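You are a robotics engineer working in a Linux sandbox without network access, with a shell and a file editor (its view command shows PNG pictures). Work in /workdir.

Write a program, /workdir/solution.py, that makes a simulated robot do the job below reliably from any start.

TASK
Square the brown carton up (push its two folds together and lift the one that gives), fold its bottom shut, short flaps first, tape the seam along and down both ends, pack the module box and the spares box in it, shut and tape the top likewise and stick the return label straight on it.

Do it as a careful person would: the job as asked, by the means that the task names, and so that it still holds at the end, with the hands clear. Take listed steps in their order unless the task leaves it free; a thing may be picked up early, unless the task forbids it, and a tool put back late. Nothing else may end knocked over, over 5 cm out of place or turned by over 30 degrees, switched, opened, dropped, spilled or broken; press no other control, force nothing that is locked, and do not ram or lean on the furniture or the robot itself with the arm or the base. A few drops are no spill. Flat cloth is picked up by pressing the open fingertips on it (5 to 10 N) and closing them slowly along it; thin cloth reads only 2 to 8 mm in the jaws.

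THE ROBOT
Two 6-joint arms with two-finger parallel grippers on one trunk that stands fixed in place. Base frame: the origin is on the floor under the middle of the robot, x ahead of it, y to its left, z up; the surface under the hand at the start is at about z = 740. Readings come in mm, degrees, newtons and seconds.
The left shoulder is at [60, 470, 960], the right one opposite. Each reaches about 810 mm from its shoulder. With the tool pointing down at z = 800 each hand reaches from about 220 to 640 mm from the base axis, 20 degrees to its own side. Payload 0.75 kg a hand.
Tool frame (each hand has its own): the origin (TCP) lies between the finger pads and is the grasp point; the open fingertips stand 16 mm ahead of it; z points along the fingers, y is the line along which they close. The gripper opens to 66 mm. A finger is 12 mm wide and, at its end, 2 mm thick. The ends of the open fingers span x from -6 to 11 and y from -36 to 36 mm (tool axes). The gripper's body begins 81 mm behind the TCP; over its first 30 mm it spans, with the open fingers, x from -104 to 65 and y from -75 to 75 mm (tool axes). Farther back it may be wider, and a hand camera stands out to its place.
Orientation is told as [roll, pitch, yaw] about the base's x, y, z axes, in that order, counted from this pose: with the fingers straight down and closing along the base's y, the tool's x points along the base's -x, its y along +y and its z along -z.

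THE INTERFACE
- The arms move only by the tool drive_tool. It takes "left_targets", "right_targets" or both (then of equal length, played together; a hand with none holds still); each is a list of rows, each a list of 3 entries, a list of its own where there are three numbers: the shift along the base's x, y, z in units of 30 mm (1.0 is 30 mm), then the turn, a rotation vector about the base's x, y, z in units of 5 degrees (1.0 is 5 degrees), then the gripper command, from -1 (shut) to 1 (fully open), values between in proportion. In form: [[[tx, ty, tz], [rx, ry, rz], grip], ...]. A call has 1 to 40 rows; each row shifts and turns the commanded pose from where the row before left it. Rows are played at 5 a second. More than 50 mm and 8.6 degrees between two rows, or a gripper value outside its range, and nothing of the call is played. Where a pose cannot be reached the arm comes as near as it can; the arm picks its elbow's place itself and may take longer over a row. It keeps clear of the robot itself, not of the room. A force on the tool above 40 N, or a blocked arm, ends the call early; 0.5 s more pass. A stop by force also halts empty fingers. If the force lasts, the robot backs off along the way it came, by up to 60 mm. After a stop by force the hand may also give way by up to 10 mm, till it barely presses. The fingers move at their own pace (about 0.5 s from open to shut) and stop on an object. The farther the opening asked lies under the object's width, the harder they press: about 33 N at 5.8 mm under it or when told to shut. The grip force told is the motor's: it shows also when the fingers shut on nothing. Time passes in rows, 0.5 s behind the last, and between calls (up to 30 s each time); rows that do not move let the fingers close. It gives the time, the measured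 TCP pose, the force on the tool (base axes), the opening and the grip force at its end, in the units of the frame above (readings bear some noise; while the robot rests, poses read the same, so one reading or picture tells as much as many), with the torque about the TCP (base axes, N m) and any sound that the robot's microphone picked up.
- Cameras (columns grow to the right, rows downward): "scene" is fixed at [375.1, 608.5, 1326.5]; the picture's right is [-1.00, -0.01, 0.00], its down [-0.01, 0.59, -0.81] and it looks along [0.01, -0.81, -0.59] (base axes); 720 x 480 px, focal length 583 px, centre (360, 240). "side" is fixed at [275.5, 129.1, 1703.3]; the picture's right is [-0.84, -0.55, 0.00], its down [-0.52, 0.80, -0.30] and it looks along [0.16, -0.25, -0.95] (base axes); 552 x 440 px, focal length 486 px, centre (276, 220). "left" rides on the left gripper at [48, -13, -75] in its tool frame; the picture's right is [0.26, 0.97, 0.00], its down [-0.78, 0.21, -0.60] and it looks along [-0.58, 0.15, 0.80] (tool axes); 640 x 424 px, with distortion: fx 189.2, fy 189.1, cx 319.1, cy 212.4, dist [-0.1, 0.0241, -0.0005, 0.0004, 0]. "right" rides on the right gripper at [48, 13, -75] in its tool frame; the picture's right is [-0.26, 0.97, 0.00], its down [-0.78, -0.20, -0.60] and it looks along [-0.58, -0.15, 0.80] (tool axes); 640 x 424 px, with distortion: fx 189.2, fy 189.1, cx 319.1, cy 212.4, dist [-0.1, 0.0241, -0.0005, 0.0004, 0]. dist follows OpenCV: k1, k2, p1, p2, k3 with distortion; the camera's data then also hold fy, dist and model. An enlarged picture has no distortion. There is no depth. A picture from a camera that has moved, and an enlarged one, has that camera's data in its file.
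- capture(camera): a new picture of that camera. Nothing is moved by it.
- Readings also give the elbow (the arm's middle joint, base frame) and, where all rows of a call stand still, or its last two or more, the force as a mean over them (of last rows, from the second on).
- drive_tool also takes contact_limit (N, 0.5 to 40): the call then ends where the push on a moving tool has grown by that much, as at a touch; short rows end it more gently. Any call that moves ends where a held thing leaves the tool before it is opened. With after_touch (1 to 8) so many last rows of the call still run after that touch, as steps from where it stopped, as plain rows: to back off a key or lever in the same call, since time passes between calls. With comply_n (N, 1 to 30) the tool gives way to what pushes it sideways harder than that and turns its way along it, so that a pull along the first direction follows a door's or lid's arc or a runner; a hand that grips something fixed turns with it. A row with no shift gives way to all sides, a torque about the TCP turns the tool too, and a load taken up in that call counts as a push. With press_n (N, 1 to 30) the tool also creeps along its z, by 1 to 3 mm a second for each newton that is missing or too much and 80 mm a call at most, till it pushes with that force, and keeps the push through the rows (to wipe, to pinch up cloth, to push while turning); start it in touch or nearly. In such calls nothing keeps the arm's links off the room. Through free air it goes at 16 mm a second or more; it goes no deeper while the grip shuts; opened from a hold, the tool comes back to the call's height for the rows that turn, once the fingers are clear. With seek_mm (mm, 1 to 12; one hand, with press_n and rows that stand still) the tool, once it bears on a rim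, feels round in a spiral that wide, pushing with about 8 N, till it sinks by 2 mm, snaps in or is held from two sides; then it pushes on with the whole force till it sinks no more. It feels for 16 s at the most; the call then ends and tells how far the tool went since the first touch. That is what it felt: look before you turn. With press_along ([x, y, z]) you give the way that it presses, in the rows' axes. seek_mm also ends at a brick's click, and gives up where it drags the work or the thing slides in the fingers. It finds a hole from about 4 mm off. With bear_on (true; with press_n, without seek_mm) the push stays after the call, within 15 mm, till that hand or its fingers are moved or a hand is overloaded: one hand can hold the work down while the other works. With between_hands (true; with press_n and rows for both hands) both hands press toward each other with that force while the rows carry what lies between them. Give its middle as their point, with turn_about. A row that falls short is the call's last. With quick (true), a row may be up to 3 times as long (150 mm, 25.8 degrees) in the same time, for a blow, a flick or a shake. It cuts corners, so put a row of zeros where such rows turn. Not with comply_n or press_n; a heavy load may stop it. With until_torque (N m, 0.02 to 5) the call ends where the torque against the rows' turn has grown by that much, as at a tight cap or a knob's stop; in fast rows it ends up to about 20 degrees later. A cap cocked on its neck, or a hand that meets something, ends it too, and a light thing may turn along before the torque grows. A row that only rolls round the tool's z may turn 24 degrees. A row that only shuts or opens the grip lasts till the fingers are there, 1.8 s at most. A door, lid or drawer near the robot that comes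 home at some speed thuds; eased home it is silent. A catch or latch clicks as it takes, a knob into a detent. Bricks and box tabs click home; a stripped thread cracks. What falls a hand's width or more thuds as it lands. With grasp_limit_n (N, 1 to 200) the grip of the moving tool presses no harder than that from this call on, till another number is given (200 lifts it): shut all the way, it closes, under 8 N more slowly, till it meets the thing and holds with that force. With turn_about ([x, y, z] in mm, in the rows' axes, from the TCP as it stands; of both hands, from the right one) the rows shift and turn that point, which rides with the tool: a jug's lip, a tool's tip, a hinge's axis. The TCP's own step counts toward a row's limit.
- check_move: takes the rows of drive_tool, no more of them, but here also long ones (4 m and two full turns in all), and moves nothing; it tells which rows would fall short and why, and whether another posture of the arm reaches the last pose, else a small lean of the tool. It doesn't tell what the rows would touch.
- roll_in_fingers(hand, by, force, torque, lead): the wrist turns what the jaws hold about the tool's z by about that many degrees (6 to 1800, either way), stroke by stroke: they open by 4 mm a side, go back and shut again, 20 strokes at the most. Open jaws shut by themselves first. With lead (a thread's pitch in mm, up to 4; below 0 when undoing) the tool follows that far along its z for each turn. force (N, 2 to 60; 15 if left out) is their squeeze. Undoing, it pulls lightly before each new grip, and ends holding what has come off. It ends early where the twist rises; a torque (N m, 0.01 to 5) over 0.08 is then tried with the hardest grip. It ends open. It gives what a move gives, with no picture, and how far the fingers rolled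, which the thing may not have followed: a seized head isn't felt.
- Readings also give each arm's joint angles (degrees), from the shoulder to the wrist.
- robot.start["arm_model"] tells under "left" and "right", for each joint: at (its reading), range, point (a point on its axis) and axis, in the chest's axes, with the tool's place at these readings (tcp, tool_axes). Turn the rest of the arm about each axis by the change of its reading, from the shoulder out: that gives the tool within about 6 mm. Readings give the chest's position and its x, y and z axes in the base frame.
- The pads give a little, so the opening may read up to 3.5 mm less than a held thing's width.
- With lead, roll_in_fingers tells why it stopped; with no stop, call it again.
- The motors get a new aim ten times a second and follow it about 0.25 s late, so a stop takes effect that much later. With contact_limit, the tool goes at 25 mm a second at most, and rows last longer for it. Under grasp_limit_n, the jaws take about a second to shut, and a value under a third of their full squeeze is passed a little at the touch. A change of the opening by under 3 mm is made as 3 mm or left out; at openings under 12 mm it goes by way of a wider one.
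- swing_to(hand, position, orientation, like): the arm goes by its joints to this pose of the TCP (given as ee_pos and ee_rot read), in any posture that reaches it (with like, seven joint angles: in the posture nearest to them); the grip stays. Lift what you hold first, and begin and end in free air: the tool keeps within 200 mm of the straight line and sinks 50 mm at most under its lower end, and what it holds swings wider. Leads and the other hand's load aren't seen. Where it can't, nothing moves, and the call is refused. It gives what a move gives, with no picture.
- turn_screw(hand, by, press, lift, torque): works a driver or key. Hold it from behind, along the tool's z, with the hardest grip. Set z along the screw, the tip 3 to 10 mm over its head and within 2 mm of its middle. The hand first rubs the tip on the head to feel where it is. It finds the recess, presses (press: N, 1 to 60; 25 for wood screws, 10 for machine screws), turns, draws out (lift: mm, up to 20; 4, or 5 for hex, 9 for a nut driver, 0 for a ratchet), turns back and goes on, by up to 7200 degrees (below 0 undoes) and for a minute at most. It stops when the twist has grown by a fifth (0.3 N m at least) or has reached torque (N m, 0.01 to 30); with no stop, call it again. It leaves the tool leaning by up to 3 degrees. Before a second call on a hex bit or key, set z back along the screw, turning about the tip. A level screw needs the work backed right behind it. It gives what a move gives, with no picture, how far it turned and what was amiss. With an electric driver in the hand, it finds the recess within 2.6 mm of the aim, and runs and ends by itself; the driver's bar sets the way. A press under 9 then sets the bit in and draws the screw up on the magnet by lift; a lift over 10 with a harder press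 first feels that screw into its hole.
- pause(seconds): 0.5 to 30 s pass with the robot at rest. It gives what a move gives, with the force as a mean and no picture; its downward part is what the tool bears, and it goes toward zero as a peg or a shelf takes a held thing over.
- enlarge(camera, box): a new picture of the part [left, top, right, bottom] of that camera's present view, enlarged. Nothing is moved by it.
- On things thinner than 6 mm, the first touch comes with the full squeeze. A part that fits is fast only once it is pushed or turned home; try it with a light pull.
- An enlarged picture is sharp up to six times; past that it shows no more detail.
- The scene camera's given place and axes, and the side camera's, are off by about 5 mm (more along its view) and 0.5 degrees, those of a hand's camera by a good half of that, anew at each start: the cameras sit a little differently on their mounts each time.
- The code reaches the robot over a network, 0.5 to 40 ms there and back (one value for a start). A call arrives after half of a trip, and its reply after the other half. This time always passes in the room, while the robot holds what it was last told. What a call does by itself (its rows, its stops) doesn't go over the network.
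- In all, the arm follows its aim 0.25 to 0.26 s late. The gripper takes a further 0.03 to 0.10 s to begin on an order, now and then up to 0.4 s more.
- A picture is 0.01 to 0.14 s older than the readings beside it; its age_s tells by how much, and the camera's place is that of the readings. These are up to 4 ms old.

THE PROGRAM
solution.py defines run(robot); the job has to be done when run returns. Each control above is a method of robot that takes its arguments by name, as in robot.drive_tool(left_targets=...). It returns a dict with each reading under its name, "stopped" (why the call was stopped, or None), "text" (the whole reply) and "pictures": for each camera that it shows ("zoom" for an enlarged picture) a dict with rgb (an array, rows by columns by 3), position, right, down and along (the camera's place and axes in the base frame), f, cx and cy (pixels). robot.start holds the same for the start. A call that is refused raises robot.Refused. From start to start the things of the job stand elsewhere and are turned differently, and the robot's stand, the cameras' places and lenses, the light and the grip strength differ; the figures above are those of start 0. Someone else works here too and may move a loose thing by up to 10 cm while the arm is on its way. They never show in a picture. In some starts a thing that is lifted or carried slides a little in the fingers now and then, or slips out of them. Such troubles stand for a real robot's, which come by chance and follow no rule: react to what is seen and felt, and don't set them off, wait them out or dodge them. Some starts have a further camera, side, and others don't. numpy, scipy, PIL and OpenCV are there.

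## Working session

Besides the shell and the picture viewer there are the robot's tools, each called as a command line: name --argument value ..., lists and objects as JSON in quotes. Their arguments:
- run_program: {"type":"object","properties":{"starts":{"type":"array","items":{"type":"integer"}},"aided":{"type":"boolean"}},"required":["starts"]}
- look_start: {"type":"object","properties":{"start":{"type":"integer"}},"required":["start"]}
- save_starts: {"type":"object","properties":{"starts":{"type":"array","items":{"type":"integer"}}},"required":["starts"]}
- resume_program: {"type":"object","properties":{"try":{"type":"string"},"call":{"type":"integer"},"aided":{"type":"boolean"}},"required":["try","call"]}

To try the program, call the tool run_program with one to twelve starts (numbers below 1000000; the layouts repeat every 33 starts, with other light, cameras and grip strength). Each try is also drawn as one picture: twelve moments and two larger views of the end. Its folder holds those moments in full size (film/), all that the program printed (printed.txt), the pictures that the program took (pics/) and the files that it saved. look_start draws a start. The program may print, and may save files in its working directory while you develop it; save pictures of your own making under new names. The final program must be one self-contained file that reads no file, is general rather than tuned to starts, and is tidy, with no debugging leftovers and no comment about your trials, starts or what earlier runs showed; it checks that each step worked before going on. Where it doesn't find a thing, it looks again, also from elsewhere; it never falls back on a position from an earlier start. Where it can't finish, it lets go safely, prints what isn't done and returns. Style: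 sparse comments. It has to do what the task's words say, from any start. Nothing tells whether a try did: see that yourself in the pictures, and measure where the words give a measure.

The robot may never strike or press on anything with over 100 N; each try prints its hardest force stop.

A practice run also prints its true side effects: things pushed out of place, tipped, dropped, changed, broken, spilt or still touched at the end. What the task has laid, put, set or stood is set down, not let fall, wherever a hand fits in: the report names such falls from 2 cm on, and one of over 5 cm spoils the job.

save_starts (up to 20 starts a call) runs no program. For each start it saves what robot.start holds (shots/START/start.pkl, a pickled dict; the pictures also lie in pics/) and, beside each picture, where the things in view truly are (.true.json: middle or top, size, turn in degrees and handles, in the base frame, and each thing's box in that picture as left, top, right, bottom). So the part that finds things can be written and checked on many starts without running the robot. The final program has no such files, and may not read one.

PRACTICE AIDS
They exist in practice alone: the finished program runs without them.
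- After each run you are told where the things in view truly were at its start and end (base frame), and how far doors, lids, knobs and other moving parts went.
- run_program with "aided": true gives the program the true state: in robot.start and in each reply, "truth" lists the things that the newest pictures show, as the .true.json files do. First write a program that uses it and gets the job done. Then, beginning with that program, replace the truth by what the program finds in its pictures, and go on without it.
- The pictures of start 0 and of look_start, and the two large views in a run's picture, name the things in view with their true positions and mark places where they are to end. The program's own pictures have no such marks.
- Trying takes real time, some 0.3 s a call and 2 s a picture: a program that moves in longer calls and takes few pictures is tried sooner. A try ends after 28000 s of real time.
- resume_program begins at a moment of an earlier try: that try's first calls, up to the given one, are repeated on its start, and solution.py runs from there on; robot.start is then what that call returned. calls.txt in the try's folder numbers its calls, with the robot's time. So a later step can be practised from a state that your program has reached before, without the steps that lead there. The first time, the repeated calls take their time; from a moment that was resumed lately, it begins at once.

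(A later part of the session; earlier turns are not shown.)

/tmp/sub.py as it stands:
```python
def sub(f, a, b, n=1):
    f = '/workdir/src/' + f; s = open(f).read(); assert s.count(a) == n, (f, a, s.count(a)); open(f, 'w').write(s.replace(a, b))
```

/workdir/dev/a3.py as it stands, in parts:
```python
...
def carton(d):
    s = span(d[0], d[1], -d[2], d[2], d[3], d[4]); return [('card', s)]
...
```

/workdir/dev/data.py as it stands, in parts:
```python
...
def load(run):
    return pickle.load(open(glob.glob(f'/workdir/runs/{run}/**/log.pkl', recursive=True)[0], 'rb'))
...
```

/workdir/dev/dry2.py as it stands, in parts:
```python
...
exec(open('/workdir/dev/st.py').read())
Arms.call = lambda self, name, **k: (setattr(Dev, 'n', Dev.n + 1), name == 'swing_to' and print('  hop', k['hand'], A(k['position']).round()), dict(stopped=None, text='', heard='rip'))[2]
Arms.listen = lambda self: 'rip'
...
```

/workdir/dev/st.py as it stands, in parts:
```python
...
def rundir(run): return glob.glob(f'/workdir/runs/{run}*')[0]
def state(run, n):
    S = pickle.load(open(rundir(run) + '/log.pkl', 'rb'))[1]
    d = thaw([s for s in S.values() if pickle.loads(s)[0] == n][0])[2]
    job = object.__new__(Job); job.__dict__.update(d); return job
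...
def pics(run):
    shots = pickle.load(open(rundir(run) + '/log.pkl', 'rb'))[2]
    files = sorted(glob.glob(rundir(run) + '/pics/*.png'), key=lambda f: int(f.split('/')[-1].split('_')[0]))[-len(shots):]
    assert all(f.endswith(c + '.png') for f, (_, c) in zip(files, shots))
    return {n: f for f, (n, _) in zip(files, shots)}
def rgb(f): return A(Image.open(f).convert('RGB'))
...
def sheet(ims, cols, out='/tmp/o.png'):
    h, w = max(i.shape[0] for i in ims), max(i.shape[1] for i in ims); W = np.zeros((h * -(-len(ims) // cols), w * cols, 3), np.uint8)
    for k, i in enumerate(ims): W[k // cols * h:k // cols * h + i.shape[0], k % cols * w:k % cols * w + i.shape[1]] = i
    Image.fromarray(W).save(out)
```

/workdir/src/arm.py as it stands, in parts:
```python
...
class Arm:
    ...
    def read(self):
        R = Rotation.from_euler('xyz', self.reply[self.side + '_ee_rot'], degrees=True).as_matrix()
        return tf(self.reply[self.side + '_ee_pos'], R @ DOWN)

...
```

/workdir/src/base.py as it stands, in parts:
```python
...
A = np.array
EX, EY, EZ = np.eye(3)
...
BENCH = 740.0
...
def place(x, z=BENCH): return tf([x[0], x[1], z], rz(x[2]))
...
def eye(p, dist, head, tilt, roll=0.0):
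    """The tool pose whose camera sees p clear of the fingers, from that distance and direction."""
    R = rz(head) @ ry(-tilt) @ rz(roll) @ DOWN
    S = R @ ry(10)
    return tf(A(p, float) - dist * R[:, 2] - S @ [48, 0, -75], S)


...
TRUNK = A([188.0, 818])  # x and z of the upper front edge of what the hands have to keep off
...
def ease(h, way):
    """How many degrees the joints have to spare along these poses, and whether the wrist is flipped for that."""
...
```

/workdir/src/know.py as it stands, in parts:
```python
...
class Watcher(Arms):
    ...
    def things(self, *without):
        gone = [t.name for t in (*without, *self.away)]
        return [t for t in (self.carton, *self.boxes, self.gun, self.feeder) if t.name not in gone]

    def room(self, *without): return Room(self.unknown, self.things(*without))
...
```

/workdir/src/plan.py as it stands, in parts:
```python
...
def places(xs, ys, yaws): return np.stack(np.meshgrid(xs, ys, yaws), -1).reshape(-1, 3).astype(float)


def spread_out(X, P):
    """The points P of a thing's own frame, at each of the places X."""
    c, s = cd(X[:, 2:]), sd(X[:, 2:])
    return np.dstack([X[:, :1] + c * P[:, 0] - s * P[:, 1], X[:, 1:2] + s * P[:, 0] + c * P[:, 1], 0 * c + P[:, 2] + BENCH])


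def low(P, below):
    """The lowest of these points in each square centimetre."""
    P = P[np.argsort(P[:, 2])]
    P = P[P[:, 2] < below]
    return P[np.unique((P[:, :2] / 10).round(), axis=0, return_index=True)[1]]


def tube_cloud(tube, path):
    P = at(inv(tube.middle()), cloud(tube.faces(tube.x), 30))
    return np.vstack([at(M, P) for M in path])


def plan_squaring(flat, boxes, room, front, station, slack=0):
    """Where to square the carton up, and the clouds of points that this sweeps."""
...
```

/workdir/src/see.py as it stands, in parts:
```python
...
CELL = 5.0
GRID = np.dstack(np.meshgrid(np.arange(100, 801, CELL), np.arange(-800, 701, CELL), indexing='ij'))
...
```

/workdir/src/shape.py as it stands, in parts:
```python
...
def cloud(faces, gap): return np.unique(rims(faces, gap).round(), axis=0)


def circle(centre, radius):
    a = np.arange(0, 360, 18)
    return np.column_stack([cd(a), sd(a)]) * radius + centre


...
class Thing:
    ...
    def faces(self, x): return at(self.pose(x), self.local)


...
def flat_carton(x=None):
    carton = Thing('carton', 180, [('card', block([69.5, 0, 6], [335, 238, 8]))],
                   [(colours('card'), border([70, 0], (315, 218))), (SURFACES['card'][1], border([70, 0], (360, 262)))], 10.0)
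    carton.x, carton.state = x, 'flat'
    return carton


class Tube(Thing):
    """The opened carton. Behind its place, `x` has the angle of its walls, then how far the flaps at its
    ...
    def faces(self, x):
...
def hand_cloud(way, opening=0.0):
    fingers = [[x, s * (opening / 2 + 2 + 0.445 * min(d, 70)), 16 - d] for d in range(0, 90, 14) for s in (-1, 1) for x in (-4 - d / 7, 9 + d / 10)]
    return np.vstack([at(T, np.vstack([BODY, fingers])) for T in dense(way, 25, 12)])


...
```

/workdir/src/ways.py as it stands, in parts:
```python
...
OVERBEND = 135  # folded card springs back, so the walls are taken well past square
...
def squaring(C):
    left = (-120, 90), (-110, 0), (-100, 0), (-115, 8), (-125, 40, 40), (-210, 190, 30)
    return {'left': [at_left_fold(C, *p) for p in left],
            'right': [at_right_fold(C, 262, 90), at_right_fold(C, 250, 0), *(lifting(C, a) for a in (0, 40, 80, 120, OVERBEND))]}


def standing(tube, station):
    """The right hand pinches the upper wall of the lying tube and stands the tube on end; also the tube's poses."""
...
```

```bash
cd /workdir; grep "push_f\|lift_f" runs/099_start3/log.txt | cut -c1-150 | head -9; echo;  grep "SEE\|TROUB" runs/099_start3/log.txt | sed -n 1,30p | grep "carton\|TROU" | cut -c1-150|head -12; echo; grep "SEE carton\|TROUB" runs/101_start3/log.txt | cut -c1-150; W=150 ./L 101_start3 160 171 | grep -v SEE; ls runs/101_start3/pics | sed -n '60,100p' | tr '\n' ' '
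```

```text
[107] push_f:1497 l [291 11 742] e[3 0 1] 1d F[0 8 4] w0.0 | r [343 -326 746] e[-1 2 0] 1d F[3 -10 -0] w0.0
[108] push_f:1499 r [341 -314 800] e[-2 3 2] 1d F[7 -7 -6] w0.0
[109] lift_f:1509 l [292 11 742] e[3 1 1] 0d F[-0 6 5] w0.0 | r [337 -294 832] e[-2 4 2] 1d F[7 -8 -3] w0.0
[111] lift_f:1510 l [289 10 741] e[1 -0 1] 1d F[-1 3 -1] w0.0 | r [319 -178 884] e[-1 -1 1] 0d F[-2 -11 1] w0.0
[113] lift_f:1511 r [319 -178 883] e[-0 -1 0] 1d F[-2 -7 15] w0.0
[115] lift_f:1512 l [270 112 930] e[-2 2 0] 1d F[-0 0 -6] w0.0
[117] lift_f:1513 r [312 -98 844] e[7 -7 1] 1d F[-6 -12 23] w0.0
[119] lift_f:1517 r [314 -130 870] e[2 1 -0] 0d F[8 7 -4] w0.0
[121] lift_f:1518 r [329 -236 876] e[-1 1 -0] 0d F[0 0 3] w0.0

[62] SEE carton flat [383 -145 -78] m0.87 s130 err [-1 -2 1] z740 a2 up1.00
[68] TROUBLE an arm fell short of its goal square_up:1464 make_room:1456 drag:1441 go:796 check:817
[77] SEE carton flat [306 -98 -81] m0.97 s134 err [-1 -1 1] z740 a2 up1.00 of [134, 134, 17, 2, 1, 0]
[82] SEE carton flat [306 -97 -81] m0.89 s119 err [-0 -1 1] z740 a2 up1.00
[90] SEE carton flat [306 -97 -81] m0.90 s109 err [-0 -1 1] z740 a2 up1.00
[128] SEE carton lying [313 -88 -82 83 0 0 0 0] m0.92 s149 err [1 1 -0 0 0 0 0 0] z740 a83 up1.00 of [149, 4, 5, 7, 149, 7]
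[133] SEE carton lying [313 -88 -82 83 0 0 0 0] m0.96 s110 err [1 1 0 1 0 0 0 0] z740 a83 up1.00
[138] SEE carton lying [314 -88 -82 83 0 0 0 0] m0.83 s94 err [2 1 0 1 0 0 0 0] z740 a83 up1.00
[149] SEE carton inverted [379 -178 -47 82 1 5 1 4] m0.88 s203 err [2 0 -0 0 1 5 -0 3] z859 up-1.000
[154] SEE carton inverted [379 -176 -46 82 -1 0 4 6] m0.75 s122 err [2 2 0 -0 -1 0 3 5] z859 up-1.000
[158] SEE carton inverted [379 -176 -46 82 -1 0 4 6] m0.73 s114 err [2 2 0 -0 -1 0 3 5] z859 up-1.000
[167] SEE carton inverted [368 -175 -44 90 0 102 4 102] m0.74 s92 err [1 1 -0 -1 0 -6 3 4] z859 up-1.000

[62] SEE carton flat [383 -145 -79] m0.86 s131 err [-1 -2 1] z740 a2 up1.00
[68] TROUBLE an arm fell short of its goal square_up:1467 make_room:1459 drag:1444 go:796 check:817
[77] SEE carton flat [307 -100 -81] m0.96 s138 err [-1 -2 1] z740 a2 up1.00 of [138, 138, 16, 3, 2, 0]
[82] SEE carton flat [307 -100 -80] m0.85 s94 err [-1 -2 2] z740 a2 up1.00
[93] SEE carton flat [294 -93 -80] m0.96 s142 err [-1 -2 1] z740 a2 up1.00 of [142, 142, 146, 8, 7, 1]
[98] SEE carton flat [295 -93 -80] m0.89 s116 err [-0 -1 1] z740 a2 up1.00
[106] SEE carton flat [295 -92 -80] m0.89 s105 err [-1 -0 1] z740 a2 up1.00
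[127] TROUBLE stopped in row 4 (right hand): the arm was blocked; the commanded pose is now the measured one square_up:1474 push_folds:1506 go:796 che
[136] SEE carton flat [291 -80 -79] m0.97 s134 err [-1 -2 1] z740 a2 up1.00 of [134, 134, 143, 3, 5, 2]
[141] SEE carton flat [291 -79 -79] m0.90 s120 err [-1 -1 1] z740 a2 up1.00
[149] SEE carton flat [291 -79 -80] m0.89 s106 err [-1 -0 1] z740 a2 up1.00
[170] TROUBLE stopped in row 4 (right hand): the arm was blocked; the commanded pose is now the measured one square_up:1474 push_folds:1506 go:796 che
[160] touch_:1490 r [340 -318 747] e[3 1 1] 1d F[5 -1 -6]
[161] touch_:1491 r [335 -319 745] e[-3 0 -1] F[-1 1 4]
[162] touch_:1491 r [338 -319 746] e[0 0 0] F[-7 0 4]
[163] touch_:1492 r [336 -308 745] e[1 0 -1] F[5 -1 -2]
[164] push_f:1500 l [272 29 742] e[2 0 0] 1d F[1 5 3] | r [334 -307 746] e[-1 1 0] 1d F[6 -10 -2]
[165] push_f:1502 r [334 -300 801] e[0 -3 2] 1d F[8 -12 -5]
[166] push_f:1506 l [273 30 742] e[2 1 1] F[-1 10 2] | r [334 -299 802] e[0 -2 4] 1d F[4 -15 0]
[167] push_f:1506 l [273 30 742] e[2 1 1] F[-3 16 7] | r [334 -299 803] e[0 -2 4] 1d F[8 -18 -2]
[168] push_f:1506 l [273 30 742] e[2 1 1] F[-2 14 2] | r [333 -299 803] e[0 -2 5] 1d F[5 -20 -1]
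[169] push_f:1506 l [273 29 742] e[2 1 1] 1d F[-3 22 4] | r [333 -298 804] e[0 -1 5] 1d F[10 -27 -3]
[170] push_f:1506 l [274 30 742] e[3 1 1] 1d F[0 2 1] | r [334 -299 805] e[1 -2 6] 2d F[0 -2 -1] stopped: stopped in row 4 (right hand): the arm was b
[170] TROUBLE stopped in row 4 (right hand): the arm was blocked; the commanded pose is now the measured one square_up:1474 push_folds:1506 go:796 che
067_right.png 068_scene.json 068_scene.png 075_left.json 075_left.png 076_right.json 076_right.png 077_scene.json 077_scene.png 085_left.json 085_left.png 086_right.json 086_right.png 087_scene.json 087_scene.png 091_left.json 091_left.png 092_right.json 092_right.png 093_scene.json 093_scene.png 097_left.json 097_left.png 098_right.json 098_right.png 099_scene.json 099_scene.png 109_left.json 109_left.png 110_right.json 110_right.png 111_scene.json 111_scene.png 115_left.json 115_left.png 116_right.json 116_right.png 117_scene.json 117_scene.png 123_left.json 123_left.png 
```

```bash
cd /workdir; cat dev/st.py | head -30; python3 - <<'E'
from PIL import Image
import glob
fs=['runs/101_start3/pics/'+f for f in sorted(x.split('/')[-1] for x in glob.glob('runs/101_start3/pics/*.png'))]
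print([f.split('/')[-1] for f in fs[-14:]])
print(sorted(x.split('/')[-1] for x in glob.glob('runs/101_start3/film/*')))
E
```

```text
import glob, time, sys, json
from PIL import Image
for f in 'base view shape see arm ways plan know job hook'.split(): exec(open(f'/workdir/src/{f}.py').read())
np.set_printoptions(suppress=True, linewidth=220, precision=1)
def rundir(run): return glob.glob(f'/workdir/runs/{run}*')[0]
def state(run, n):
    S = pickle.load(open(rundir(run) + '/log.pkl', 'rb'))[1]
    d = thaw([s for s in S.values() if pickle.loads(s)[0] == n][0])[2]
    job = object.__new__(Job); job.__dict__.update(d); return job
def sees(run): return thaw(open(rundir(run) + '/log.pkl', 'rb').read())[0]
def pics(run):
    shots = pickle.load(open(rundir(run) + '/log.pkl', 'rb'))[2]
    files = sorted(glob.glob(rundir(run) + '/pics/*.png'), key=lambda f: int(f.split('/')[-1].split('_')[0]))[-len(shots):]
    assert all(f.endswith(c + '.png') for f, (_, c) in zip(files, shots))
    return {n: f for f, (n, _) in zip(files, shots)}
def rgb(f): return A(Image.open(f).convert('RGB'))
def lit(run, views):
    P = pics(run)
    for v in views: v.rgb = rgb(P[v.n])
    return views
def sheet(ims, cols, out='/tmp/o.png'):
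    h, w = max(i.shape[0] for i in ims), max(i.shape[1] for i in ims); W = np.zeros((h * -(-len(ims) // cols), w * cols, 3), np.uint8)
    for k, i in enumerate(ims): W[k // cols * h:k // cols * h + i.shape[0], k % cols * w:k % cols * w + i.shape[1]] = i
    Image.fromarray(W).save(out)
['150_right.png', '151_scene.png', '155_left.png', '156_right.png', '157_scene.png', '161_left.png', '162_right.png', '163_scene.png', '169_left.png', '170_right.png', '171_scene.png', '194_left.png', '195_right.png', '196_scene.png']
['00_0s.png', '01_30s.png', '02_47s.png', '03_85s.png', '04_102s.png', '05_133s.png', '06_152s.png', '07_171s.png', '08_198s.png', '09_233s.png', '10_260s.png', '11_299s.png']
```

```bash
cd /workdir; python3 - <<'E'
exec(open('/workdir/dev/st.py').read())
P=pics('101_start3')
print([ (n,f.split('/')[-1]) for n,f in P.items() if n>125][:4])
ims=[rgb(P[n]) for n in (128,129,130)]
sheet([ims[2][60:400,150:650],ims[1][:340,70:570],ims[0][:340,70:570]],3)
E
```

```text
[(128, '149_left.png'), (129, '150_right.png'), (130, '151_scene.png'), (134, '155_left.png')]
```

View /tmp/o.png

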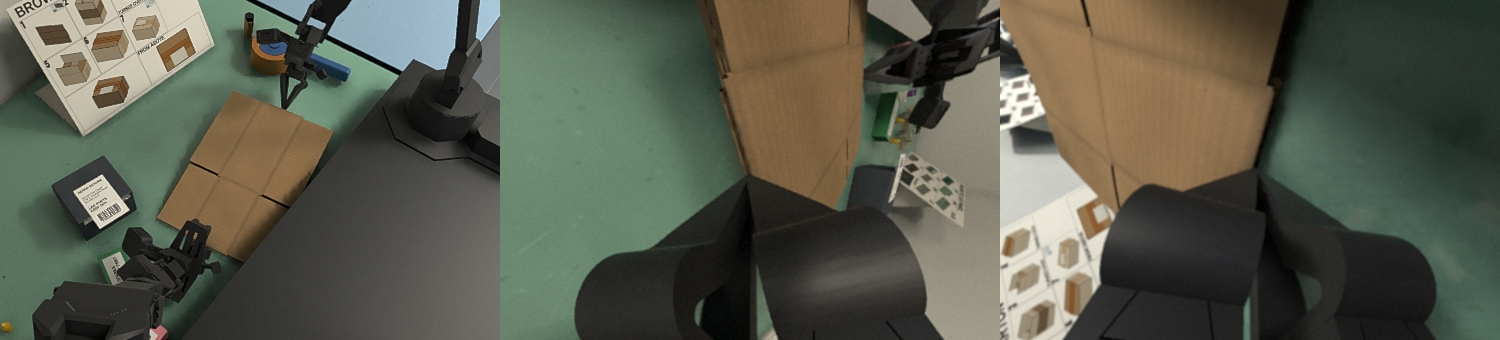

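```bash
cd /workdir; cat src/plan.py; grep -n -A42 "^def heights" src/see.py; grep -n -A22 "^class Room" src/see.py
```

```text
# ---------------------------------------------------------------- planning

def footprint(*clouds, below=55):
    """A map of what these clouds of points sweep, low over the bench."""
    out = np.zeros(GRID.shape[:2], np.float32)
    for P in clouds:
        P = P[P[:, 2] < BENCH + below, :2]
        if len(P):
            cv2.fillConvexPoly(out, cv2.convexHull(np.rint((P - GRID[0, 0]) / CELL).astype(np.int32)[:, ::-1].copy()), below)
    return out


def places(xs, ys, yaws): return np.stack(np.meshgrid(xs, ys, yaws), -1).reshape(-1, 3).astype(float)


def spread_out(X, P):
    """The points P of a thing's own frame, at each of the places X."""
    c, s = cd(X[:, 2:]), sd(X[:, 2:])
    return np.dstack([X[:, :1] + c * P[:, 0] - s * P[:, 1], X[:, 1:2] + s * P[:, 0] + c * P[:, 1], 0 * c + P[:, 2] + BENCH])


def low(P, below):
    """The lowest of these points in each square centimetre."""
    P = P[np.argsort(P[:, 2])]
    P = P[P[:, 2] < below]
    return P[np.unique((P[:, :2] / 10).round(), axis=0, return_index=True)[1]]


def tube_cloud(tube, path):
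    P = at(inv(tube.middle()), cloud(tube.faces(tube.x), 30))
    return np.vstack([at(M, P) for M in path])


def plan_squaring(flat, boxes, room, front, station, slack=0):
    """Where to square the carton up, and the clouds of points that this sweeps."""
    C0, slab, core = flat.pose(), cloud(flat.local, 15), cloud(block([69.5, 0, 6], [315, 218, 1]), 15)
    tubes = [Tube('lying', [0, 0, 0], a) for a in (45, 90, 115, OVERBEND)]
    hands = [low(hand_cloud(way), 130) for way in squaring(np.eye(4)).values()]
    parts = hands + [low(np.vstack([slab] + [cloud(t.faces(t.x), 20) - BENCH * EZ for t in tubes]), 130)]
    X = np.vstack([flat.x, places(np.arange(280, 500, 15), np.arange(-230, 91, 15), np.arange(-125, -34, 7.5))])
    edge = np.minimum(spread_out(X, A([[-110, 0, 0], [255, 0, 0]]))[..., 0].min(1) - 30, X[:, 0] + 70 * cd(X[:, 2]) - 95)
    X = X[edge > front - slack]
    clear = A([room(P).min() for x in np.array_split(X, 40) for P in spread_out(x, np.vstack(parts))])
    X, clear = X[clear >= 10 - slack], clear[clear >= 10 - slack]
    cost = norm(X[:, :2] - flat.x[:2]) + 2 * np.abs(X[:, 2] - flat.x[2])
    cost += (80 + 30 * slack) * (cost > 0) - 14 * clear.clip(0, 25)
    for thing in boxes:
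        P = np.vstack(parts)
        cost += 150 * (Room(0 * GRID[..., 0], [thing])(spread_out(X, P[P[:, 2] < 55])).min(1) < 15)
    touching = room(at(C0, core)) == 0
    for x in X[np.argsort(cost)]:
        C, tube = place(x), Tube('lying', x, 80)
        stages = [blend(C0, C, s) for s in np.linspace(0, 1, 9)]
        if (room(A([at(T, core) for T in stages])) == 0)[:, ~touching].any() or spare(squaring(C)) < 8 - slack:
            continue
        way, path = standing(tube, station)
        carried = tube_cloud(tube, path)
        if min(ease('right', way)[0] - 8, room(carried).min() - 10, room(hand_cloud(way, 66)).min() - 10) < -slack:
            continue
        ways = {} if (x == flat.x).all() else dragging(C0, C, room)
        if all(ease(h, way)[0] > 3 and room(hand_cloud(way)).min() >= 5 for h, way in ways.items()):
            return x, [*map(hand_cloud, ways.values()), np.vstack([at(T, slab) for T in stages]), carried] + [at(C, P) for P in parts]


def plan_flip(tube, room, front):
    """Where to land the carton when it is turned over, and which way round to turn it."""
    best = -999, None
    shape = at(inv(up(tube.pose(), 97)), cloud(tube.faces(tube.x), 30))
    X = places(np.arange(max(340, front + 120), 461, 20), np.arange(-170, -69, 20), tube.x[2] - 67 + A([-24, -12, 0, 12, 24]))
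    for x in X[np.argsort(norm(X - tube.x[:3] - [-10, 40, -67]))]:
        for sense in (1, -1):
            ways, path = flipping(tube.x, x, sense)
            clear = min(room(np.vstack([at(M, shape) for M in path[-8:]])).min(),
                        *(room(hand_cloud(way[-5:], 66)).min() for way in ways.values()))
            if clear - 10 > best[0]:
                best = max(best, (min(spare(ways), clear - 10), (x, sense)), key=lambda pair: pair[0])
        if best[0] > 7:
            break
    if best[0] < 1:
        raise Trouble('there is no room to turn the carton over')
    return best[1]


def flip_clouds(tube, x, sense):
    ways, path = flipping(tube.x, x, sense)
    shape = at(inv(up(tube.pose(), 97)), cloud(tube.faces(tube.x), 30))
    landed = Tube('upright', x)
    return [np.vstack([at(M, shape) for M in path] + [cloud(landed.faces(landed.x), 30)])] + [hand_cloud(way, 66) for way in ways.values()]


def plan_carry(h, thing, Q, room, P=None):
    """A way on which that hand brings the box from P to Q, or None."""
    P, shape = thing.pose() if P is None else P, cloud(thing.local, 20)
    for high in (75, 115, 205, 290):
        if room(A([at(tf([*T[:2, 3], BENCH + high], T[:3, :3]), shape) for T in dense([P, Q], 20)])).min() > 15:
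            break
    ends = sorted((Q @ tf(R=rz(about)) for about in (0, 180)), key=lambda T: norm(turn_between(P, T)))
    for tilt in (0, 10, 20, 30):
        for end in ends:
            for turn in (0, 180):
                way = carrying(thing, P, end, high, turn, tilt)
                if ease(h, way)[0] > 4 and room(hand_cloud(way[:3], 66)).min() >= 5:
                    return way


def plan_parking(thing, room, keep_out, front, wanted=None):
    """A hand and a free place for the box; `wanted` is a further test of that place."""
    shape = np.vstack([cloud(thing.local, 15), cloud(block([0, 0, 20], [30, 90, 10]), 15)])
    X = places(np.arange(front + 30, 600, 15), np.arange(-120, 451, 15), np.arange(0, 180, 22.5))
    P = spread_out(X, low(shape, 50))
    clear = np.minimum(room(P).min(1), Room(keep_out, [])(P).min(1))
    on_bench = spread_out(X, thing.local.reshape(-1, 3))[..., 0].min(1) > front - 10
    far = norm(X[:, :2] - SHOULDER['right'][:2])
    cost = (far.clip(540) if wanted else 0.3 * norm(X[:, :2] - thing.x[:2]) + 100 * (far > 575)) - 4 * clear
    order = np.argsort(cost)
    for x in X[order[((clear >= 15) & on_bench & (norm(X[:, :2] - SHOULDER['left'][:2]) < 660))[order]]][:150]:
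        for h in HANDS:
            found = plan_carry(h, thing, place(x), room)
            if found and room(hand_cloud(found[4:], 66)).min() >= 10 and (not wanted or wanted(place(x))):
                return h, place(x)
    raise Trouble(f'there is no place for the {thing.name}')
172:def heights(views, things):
173-    """The bench's front edge, and how high whatever else may stand: space is free where bench shows through it."""
174-    Z = A([1, 15, 30, 45, 65, 90, 120, 160, 210, 280.0])
175-    free = np.zeros((len(Z), *GRID.shape[:2]), bool)
176-    for v in views:
177-        clear, T = (v.image()[..., :-3] @ colours('bench') > 0.7).astype(np.uint8), v.pose()
178-        for face in np.concatenate([t.faces(t.x) for t in things]):
179-            if ((face - T[:3, 3]) @ T[:3, 2] > 0.4 * norm(face - T[:3, 3])).all():
180-                rim = v.project(rims(face[None], 20), T).round().astype(np.int32)
181-                cv2.polylines(cv2.fillPoly(clear, [rim], 1), [rim], True, 1, 9)
182-        clear = cv2.erode(clear, np.ones((5, 5))).astype(np.float32)[..., None]
183-        for i, z in enumerate(Z):
184-            free[i] |= sample(clear, np.clip(v.project(level(BENCH + z), T), -9, 9999))[..., 0] > 0.9
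185-    free[-1] = True
186-    x, y = GRID[:, 0, 0], GRID[0, :, 1]
187-    bench = cv2.morphologyEx(free[0].astype(np.uint8), cv2.MORPH_OPEN, np.ones((7, 7)))
188-    front = np.median(x[bench[:, np.abs(y + 100) < 300].argmax(0)])
189-    right = y[bench[np.abs(x - front - 150) < 100].argmax(1)].max()
190-    return front, (Z[free.argmax(0)] - 1) * (GRID > [front + 20, right + 30]).all(-1)
191-
192-
193-class Room:
194-    """How far points keep from what stands on the bench, up to 30 mm."""
195-
196-    def __init__(self, unknown, things):
197-        relief = np.where(unknown > 0, unknown + BENCH, 0).astype(np.float32)
198-        for face in (face for t in things for face in t.faces(t.x)):
199-            cover = np.zeros_like(relief)
200-            cv2.fillConvexPoly(cover, ((face[:, :2] - GRID[0, 0]) / CELL * 16).astype(np.int32)[:, ::-1].copy(), face[:, 2].max(), shift=4)
201-            relief = np.maximum(relief, cover)
202-        self.reliefs = np.dstack([cv2.dilate(relief, cv2.getStructuringElement(cv2.MORPH_ELLIPSE, (n, n))) for n in range(1, 13, 2)])
203-        self.wide = cv2.dilate(relief, cv2.getStructuringElement(cv2.MORPH_ELLIPSE, (17, 17))).clip(
204-            np.where(GRID[..., 0] < TRUNK[0] + 10, TRUNK[1] - 10, BENCH + 35))
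205-
206-    def floor(self, P): return cells(self.wide, P) + 20
207-
208-    def __call__(self, P):
209-        return np.maximum(P[..., 2:] - cells(self.reliefs, P), CELL * np.arange(6)).min(-1).clip(0, 30)
193:class Room:
194-    """How far points keep from what stands on the bench, up to 30 mm."""
195-
196-    def __init__(self, unknown, things):
197-        relief = np.where(unknown > 0, unknown + BENCH, 0).astype(np.float32)
198-        for face in (face for t in things for face in t.faces(t.x)):
199-            cover = np.zeros_like(relief)
200-            cv2.fillConvexPoly(cover, ((face[:, :2] - GRID[0, 0]) / CELL * 16).astype(np.int32)[:, ::-1].copy(), face[:, 2].max(), shift=4)
201-            relief = np.maximum(relief, cover)
202-        self.reliefs = np.dstack([cv2.dilate(relief, cv2.getStructuringElement(cv2.MORPH_ELLIPSE, (n, n))) for n in range(1, 13, 2)])
203-        self.wide = cv2.dilate(relief, cv2.getStructuringElement(cv2.MORPH_ELLIPSE, (17, 17))).clip(
204-            np.where(GRID[..., 0] < TRUNK[0] + 10, TRUNK[1] - 10, BENCH + 35))
205-
206-    def floor(self, P): return cells(self.wide, P) + 20
207-
208-    def __call__(self, P):
209-        return np.maximum(P[..., 2:] - cells(self.reliefs, P), CELL * np.arange(6)).min(-1).clip(0, 30)
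```

```bash
cd /workdir; grep -n "TRUNK" src/*.py | cut -c1-220; python3 - <<'E'
exec(open('/workdir/dev/st.py').read())
P=pics('101_start3'); f=P[130]
c=json.load(open(f.replace('.png','.json'))); 
print({k:v for k,v in c.items() if k in('position','f')})
o,r,d,a=[A(c[k]) for k in('position','right','down','along')]
for px in ((565,120),(372,398)):
    v=a+r*(px[0]-c['cx'])/c['f']+d*(px[1]-c['cy'])/c['f']
    print([(z,(o+v*(z-o[2])/v[2])[:2].round()) for z in (740,800,860,900,960)])
S=pickle.load(open(rundir('101_start3') + '/log.pkl', 'rb'))[1]
job=state('101_start3',[pickle.loads(s)[0] for s in S.values()][-1]); print(job.front)
im=rgb(f); sheet([cv2.resize(im[150:400,280:560],None,fx=3,fy=3,interpolation=cv2.INTER_CUBIC), rgb(P[128]),],2)
E
```

```text
src/base.py:76:TRUNK = A([188.0, 818])  # x and z of the upper front edge of what the hands have to keep off
src/base.py:139:    off_trunk = (A([at(T, HULL) for T in way])[..., ::2] - TRUNK).max(-1).min() + 2
src/see.py:204:            np.where(GRID[..., 0] < TRUNK[0] + 10, TRUNK[1] - 10, BENCH + 35))
{'position': [2.7, 333.8, 1621.6], 'f': 490.9}
[(740, array([ 194., -745.])), (800, array([ 181., -671.])), (860, array([ 168., -598.])), (900, array([ 159., -549.])), (960, array([ 146., -476.]))]
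[(740, array([143., 126.])), (800, array([134., 140.])), (860, array([124., 154.])), (900, array([118., 164.])), (960, array([108., 178.]))]
200.0
```

View /tmp/o.png

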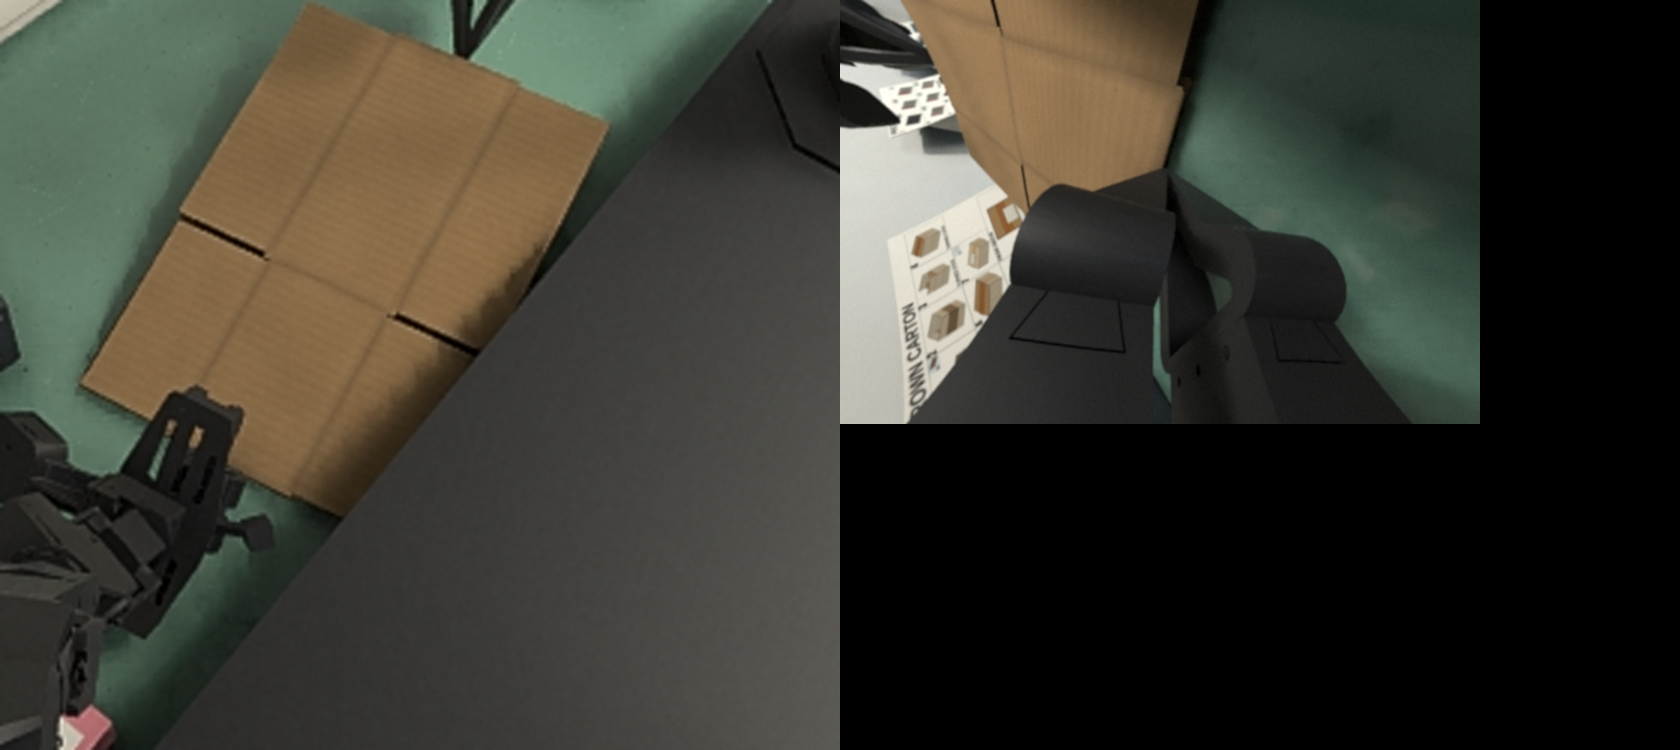

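```bash
cd /workdir; python3 - <<'E'
exec(open('/workdir/dev/st.py').read())
def rays(f, pxs):
    c=json.load(open(f.replace('.png','.json'))); o,r,d,a=[A(c[k]) for k in('position','right','down','along')]
    for px in pxs:
        v=a+r*(px[0]-c['cx'])/c['f']+d*(px[1]-c['cy'])/c['f']
        print(o.round(), [(z,(o+v*(z-o[2])/v[2])[:2].round().tolist()) for z in (740,770,800,830)])
rays(pics('101_start3')[130], ((536.7,150),(333.3,398.3)))
im=rgb('start0/pics/000_scene.png'); sheet([cv2.resize(im[60:480,400:720],None,fx=2,fy=2,interpolation=cv2.INTER_CUBIC)],1)
E
```

```text
[   3.  334. 1622.] [(740, [201.0, -603.0]), (770, [194.0, -571.0]), (800, [187.0, -539.0]), (830, [181.0, -508.0])]
[   3.  334. 1622.] [(740, [196.0, 169.0]), (770, [190.0, 175.0]), (800, [183.0, 181.0]), (830, [177.0, 186.0])]
```

View /tmp/o.png

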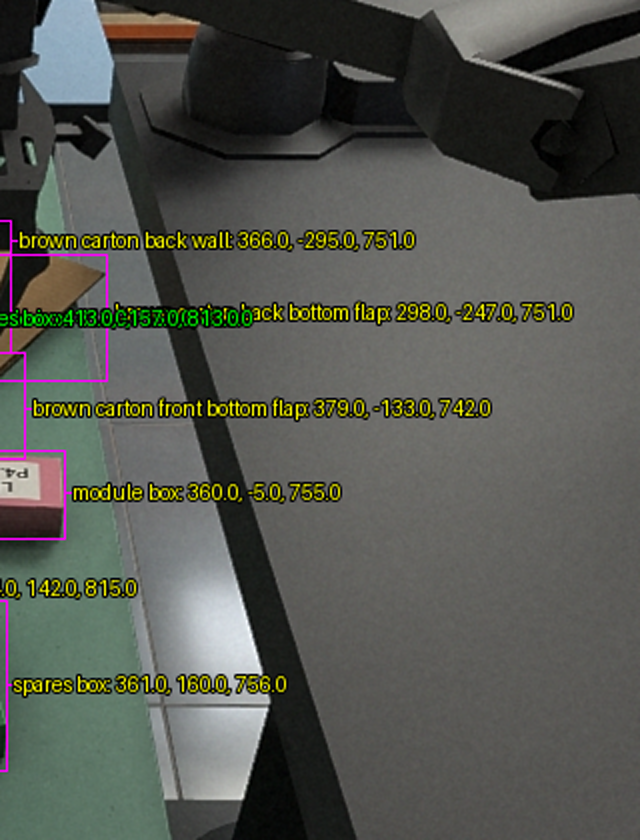

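```bash
cd /workdir; python3 - <<'E'
exec(open('/workdir/dev/st.py').read())
def rays(f, pxs):
    c=json.load(open(f.replace('.png','.json'))); o,r,d,a=[A(c[k]) for k in('position','right','down','along')]
    for px in pxs:
        v=a+r*(px[0]-c['cx'])/c['f']+d*(px[1]-c['cy'])/c['f']
        print(o.round(), [(z,(o+v*(z-o[2])/v[2])[:2].round().tolist()) for z in (740,770,800,830)])
rays('start0/pics/000_scene.png', ((577.5,480),(535,412)))
E
sed -n 128,150p src/base.py; ls dev | tr '\n' ' '; head -40 dev/dry2.py
```

```text
[ 375.  608. 1326.] [(740, [142.0, 247.0]), (770, [154.0, 265.0]), (800, [166.0, 284.0]), (830, [177.0, 302.0])]
[ 375.  608. 1326.] [(740, [167.0, 157.0]), (770, [178.0, 180.0]), (800, [188.0, 203.0]), (830, [199.0, 226.0])]
def dense(way, step=30.0, turn=8.0):
    out = way[:1]
    for T0, T1 in zip(way, way[1:]):
        n = int(max(norm(T1[:3, 3] - T0[:3, 3]) / step, norm(turn_between(T0, T1)) / turn)) + 1
        out += [blend(T0, T1, (i + 1) / n) for i in range(n - 1)] + [T1]
    return out


def ease(h, way):
    """How many degrees the joints have to spare along these poses, and whether the wrist is flipped for that."""
    way, best = dense(way), (-99.0, False)
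    off_trunk = (A([at(T, HULL) for T in way])[..., ::2] - TRUNK).max(-1).min() + 2
    for flip in (False, True):
        Q = [ik(h, way[0], flip)]
        for T in way:
            if Q[-1] is not None:
                Q.append(follow(h, T, Q[-1]))
        if Q[-1] is None:
            break
        Q = A(Q)
        spare = min((Q - LIMITS[0]).min(), (LIMITS[1] - Q).min(), Q[:, 2].min() - BEND - 5,
                    45 - np.abs(np.diff(Q, axis=0)).max(), 2 * np.abs(Q[:, 4]).min() - 8, off_trunk)
        best = max(best, (float(spare), flip))
a1.py a2.py a3.py a4.py a5.py a6.py a7.py an.py an_cal.py an_cal2.py an_cal3.py an_col.py an_fl.py an_fr.py an_gun.py an_id.py an_id2.py an_id3.py an_k.py an_st.py an_st2.py body.py body2.py build.sh data.py dbg.py dry.py dry2.py exp1.py geo.py gun0.py job0.py job1.py job2.py job3.py job4.py job5.py job6.py lay.py lib0.py lib1.py off.py p1.py p2.py p3.py rect.py resume.py see.sh st.py state.py t_a.py t_b.py t_c.py t_cal.py t_f.py t_g.py t_g2.py t_h.py t_id.py t_k.py t_sq.py t_sq2.py t_sq3.py t_sq4.py t_sq5.py t_sq6.py t_x.py tl.sh vis0.py # dry run of the steps from a saved state: reach, limits and plain errors only
exec(open('/workdir/dev/st.py').read())
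Arms.call = lambda self, name, **k: (setattr(Dev, 'n', Dev.n + 1), name == 'swing_to' and print('  hop', k['hand'], A(k['position']).round()), dict(stopped=None, text='', heard='rip'))[2]
Arms.listen = lambda self: 'rip'
Arms.look = lambda self, h: None
Arm.joints = lambda self: self.q - self.offset
Arms.feel = lambda self, h: BENCH + 1.5
def width(self):
    names = [f.name for f in traceback.extract_stack()]
    if self.grip > -1: return 33 * (1 + self.grip)
    return 49 if 'carry' in names else 21 if 'grasp' in names or 'put_back' in names else 2.5
Arm.width = width
def loc(self, t, views, within=0): t.match, t.score = 1, 100; return True
Watcher.locate = loc; Watcher.likeliest = _likeliest
Watcher.in_hand = lambda self, h, t, g, *c: g
say = lambda *a: None; keep = lambda j: None
def dry(j, first=1, last=99):
    j.label, j.held, j.hold, j.attempt, j.heard = return_label(), None, None, 0, ''
    if not isinstance(j.carton, Tube): j.carton.state = 'flat'
    Dev.n = 0
    for i, (what, step) in list(enumerate(j.steps()))[first:last + 1]:
        try: step()
        except Trouble as why: print('  TROUBLE', i, why, ' '.join(f'{f.name}:{f.lineno}' for f in traceback.extract_tb(why.__traceback__)[1:])); return
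    print('  ok', Dev.n)
if __name__ == '__main__':
    for r in sys.argv[1:]:
        print(r); t0 = time.time()
        if r.isdigit():
            j = state('096_start0', 26); X, _, j.front, j.unknown = pickle.load(open(f'/tmp/cal{r}.pkl', 'rb')); j.unknown[:, GRID[0, :, 1] < -500] = 0
            for th, x in zip(j.things(), X): th.x = x
            j.station = A([np.clip(j.front + 170, 380, 430), -178, -46])
        else: j = state(r, sorted(pickle.loads(s)[0] for s in pickle.load(open(rundir(r) + '/log.pkl', 'rb'))[1].values())[1])
        dry(j)
```

```bash
cd /workdir/src; ls /tmp/cal*.pkl | wc -l; PYTHONPATH=/tmp python3 - <<'E'
from sub import sub
sub('plan.py', """    tubes = [Tube('lying', [0, 0, 0], a) for a in (45, 90, 115, OVERBEND)]
    hands = [low(hand_cloud(way), 130) for way in squaring(np.eye(4)).values()]
    parts = hands + [low(np.vstack([slab] + [cloud(t.faces(t.x), 20) - BENCH * EZ for t in tubes]), 130)]
""", """    tubes = [Tube('lying', [0, 0, 0], a) for a in (22, 45, 90, 115, OVERBEND)]
    walls = np.vstack([cloud(t.faces(t.x), 20) - BENCH * EZ for t in tubes])
    parts = [low(hand_cloud(way), 130) for way in squaring(np.eye(4)).values()] + [low(np.vstack([slab, walls]), 130)]
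""")
sub('plan.py', """    X = X[edge > front - slack]
""", """    X = X[(edge > front - slack) & (spread_out(X, low(walls[walls[:, 2] > 25], 95))[..., 0].min(1) > TRUNK[0] - slack)]
""")
E
cd ..; cat > dev/t_sq7.py <<'E'
exec(open('/workdir/dev/st.py').read())
import os
for r in map(int, sys.argv[1:]):
    if not os.path.exists(f'/tmp/cal{r}.pkl'): continue
    j = state('096_start0', 26); X, _, j.front, j.unknown = pickle.load(open(f'/tmp/cal{r}.pkl', 'rb')); j.unknown[:, GRID[0, :, 1] < -500] = 0
    for th, x in zip(j.things(), X): th.x = x
    j.station = A([np.clip(j.front + 170, 380, 430), -178, -46]); t0=time.time()
    for slack in (0, 2, 4, 6, 8):
        plan = plan_squaring(flat_carton(j.carton.x[:3]), j.boxes, j.room(j.carton, *j.boxes), j.front, j.station, slack)
        if plan: break
    print(r, int(j.front), j.carton.x.round(), slack, plan and ('stay' if (plan[0]==j.carton.x).all() else plan[0]), int(time.time()-t0), flush=True)
E
(python3 dev/t_sq7.py $(seq 0 16) > /tmp/a1 & python3 dev/t_sq7.py $(seq 17 32) > /tmp/a2; wait); cat /tmp/a1 /tmp/a2
```

```text
11
0 250 [ 450. -181. -125.] 0 [ 370.  -170.  -102.5] 0
2 240 [ 372. -172.  -40.] 0 [ 370.  -170.  -102.5] 0
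3 200 [ 385. -143.  -79.] 6 [ 355.  -200.  -102.5] 1
5 300 [ 476.  -83. -109.] 0 [385.  25. -80.] 0
8 295 [465. -99. -76.] 0 [ 415.  -110.  -102.5] 0
11 195 [ 362.  -53. -112.] 0 [ 385.  -95. -110.] 0
16 195 [428. -74. -65.] 8 None 1
19 245 [ 499. -185. -124.] 6 [ 370.  -215.  -102.5] 3
24 195 [ 335. -174.  -77.] 8 None 1
27 195 [ 440. -140.  -87.] 0 [ 355.  -125.  -102.5] 0
```

```bash
cd /workdir; cat > dev/maps.py <<'E'
exec(open('/workdir/dev/st.py').read())
def load(r):
    if str(r).isdigit():
        j = state('096_start0', 26); X, _, j.front, j.unknown = pickle.load(open(f'/tmp/cal{r}.pkl', 'rb')); j.unknown[:, GRID[0, :, 1] < -500] = 0
        for th, x in zip(j.things(), X): th.x = x
        j.station = A([np.clip(j.front + 170, 380, 430), -178, -46]); return j
    return state(r, sorted(pickle.loads(s)[0] for s in pickle.load(open(rundir(r) + '/log.pkl', 'rb'))[1].values())[1])
def draw(j, clouds=()):
    im = cv2.applyColorMap(np.clip(j.unknown * 2, 0, 255).astype(np.uint8), cv2.COLORMAP_HOT)[..., ::-1].copy()
    im = cv2.resize(im, None, fx=2, fy=2, interpolation=cv2.INTER_NEAREST)
    px = lambda P: ((P[..., :2] - GRID[0, 0]) / CELL * 2).astype(np.int32)[..., ::-1].copy()
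    for P in clouds:
        for p in px(P): cv2.circle(im, tuple(map(int, p)), 1, (90, 90, 255), -1)
    for t in j.things():
        for f in t.faces(t.x): cv2.polylines(im, [px(f)], True, (0, 255, 0))
    for x in (180, j.front): cv2.polylines(im, [px(A([[x, -600], [x, 500]]))], False, (0, 200, 255))
    return im[::-1, ::-1]
if __name__ == '__main__':
    sheet([draw(load(r)) for r in sys.argv[1:]], 3); print(GRID[0,0], GRID[-1,-1], CELL)
E
python3 dev/maps.py 3 16 24 19 11 27
```

```text
[ 100. -800.] [800. 700.] 5.0
```

View /tmp/o.png

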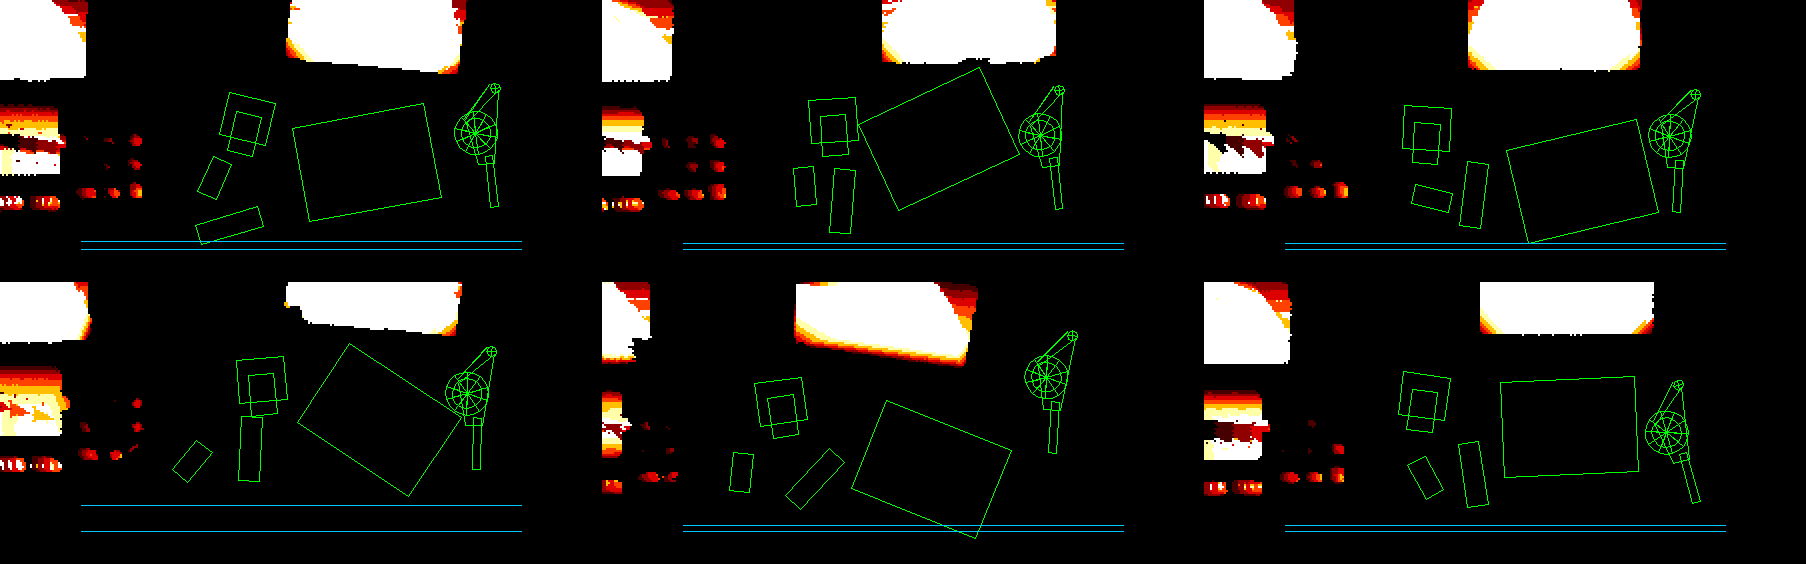

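```bash
cd /workdir; cat > /tmp/t.py <<'E'
exec(open('/workdir/dev/maps.py').read().split("if __name__")[0])
for r in (3,16,24,19):
    j=load(r); room=j.room(j.carton,*j.boxes); front=j.front
    slab=cloud(j.carton.local,15)
    tubes = [Tube('lying', [0, 0, 0], a) for a in (22, 45, 90, 115, OVERBEND)]
    walls = np.vstack([cloud(t.faces(t.x), 20) - BENCH * EZ for t in tubes])
    parts = [low(hand_cloud(way), 130) for way in squaring(np.eye(4)).values()] + [low(np.vstack([slab, walls]), 130)]
    X=places(np.arange(280, 500, 10), np.arange(-230, 91, 10), np.arange(-125, -34, 5))
    tr=spread_out(X, low(walls[walls[:, 2] > 25], 95))[..., 0].min(1)
    X,tr=X[tr>183],tr[tr>183]
    cl=A([[room(P).min() for x in np.array_split(X, 40) for P in spread_out(x, p)] for p in parts]).T
    o=np.argsort(-cl.min(1),kind='stable')[:400]
    rows=[]
    for i in o:
        if cl[i].min()<5: break
        x=X[i]; C=place(x); sq=squaring(C); tube=Tube('lying',x,80); way,path=standing(tube,j.station)
        rows.append([*x,tr[i],*cl[i],ease('left',sq['left'])[0],ease('right',sq['right'])[0],ease('right',way)[0],room(tube_cloud(tube,path)).min(),room(hand_cloud(way,66)).min()])
    rows=A(rows); print(r,len(rows),'x y yaw trunk | clear l r carton | ease l r stand | room carried hand')
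    if len(rows):
        sc=np.minimum(rows[:,4:7].min(1)-2,np.minimum(rows[:,7:10].min(1),rows[:,10:].min(1)-2)); print(rows[np.argsort(-sc)[:4]].round().astype(int))
E
python3 /tmp/t.py
```

```text
3 10 x y yaw trunk | clear l r carton | ease l r stand | room carried hand
[[ 320 -130  -85  185   10   10   10   27   35   16   30   30]
 [ 320 -120  -85  185    5   17    5   28   35   16   30   30]
 [ 380 -210 -110  190    5    5   10  -11   25   18   30   30]
 [ 420 -220 -125  191   10   30   20  -99    4   27   30   30]]
16 0 x y yaw trunk | clear l r carton | ease l r stand | room carried hand
24 8 x y yaw trunk | clear l r carton | ease l r stand | room carried hand
[[ 390 -160 -115  185   10   10   20   -5   13   22   30   30]
 [ 390 -170 -115  185   20    5   15  -10   13   22   30   30]
 [ 400 -160 -115  195    5    5   10  -11   19   23   30   30]
 [ 410 -170 -120  192   10   15   15  -99   13   26   30   30]]
19 306 x y yaw trunk | clear l r carton | ease l r stand | room carried hand
[[350 -60 -75 187  30  20  20  22  34  18  20  30]
 [350 -50 -75 187  30  25  20  23  34  18  20  30]
 [330 -60 -85 195  30  30  30  32  34  17  20  30]
 [330 -50 -85 195  30  30  30  32  34  17  20  30]]
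```

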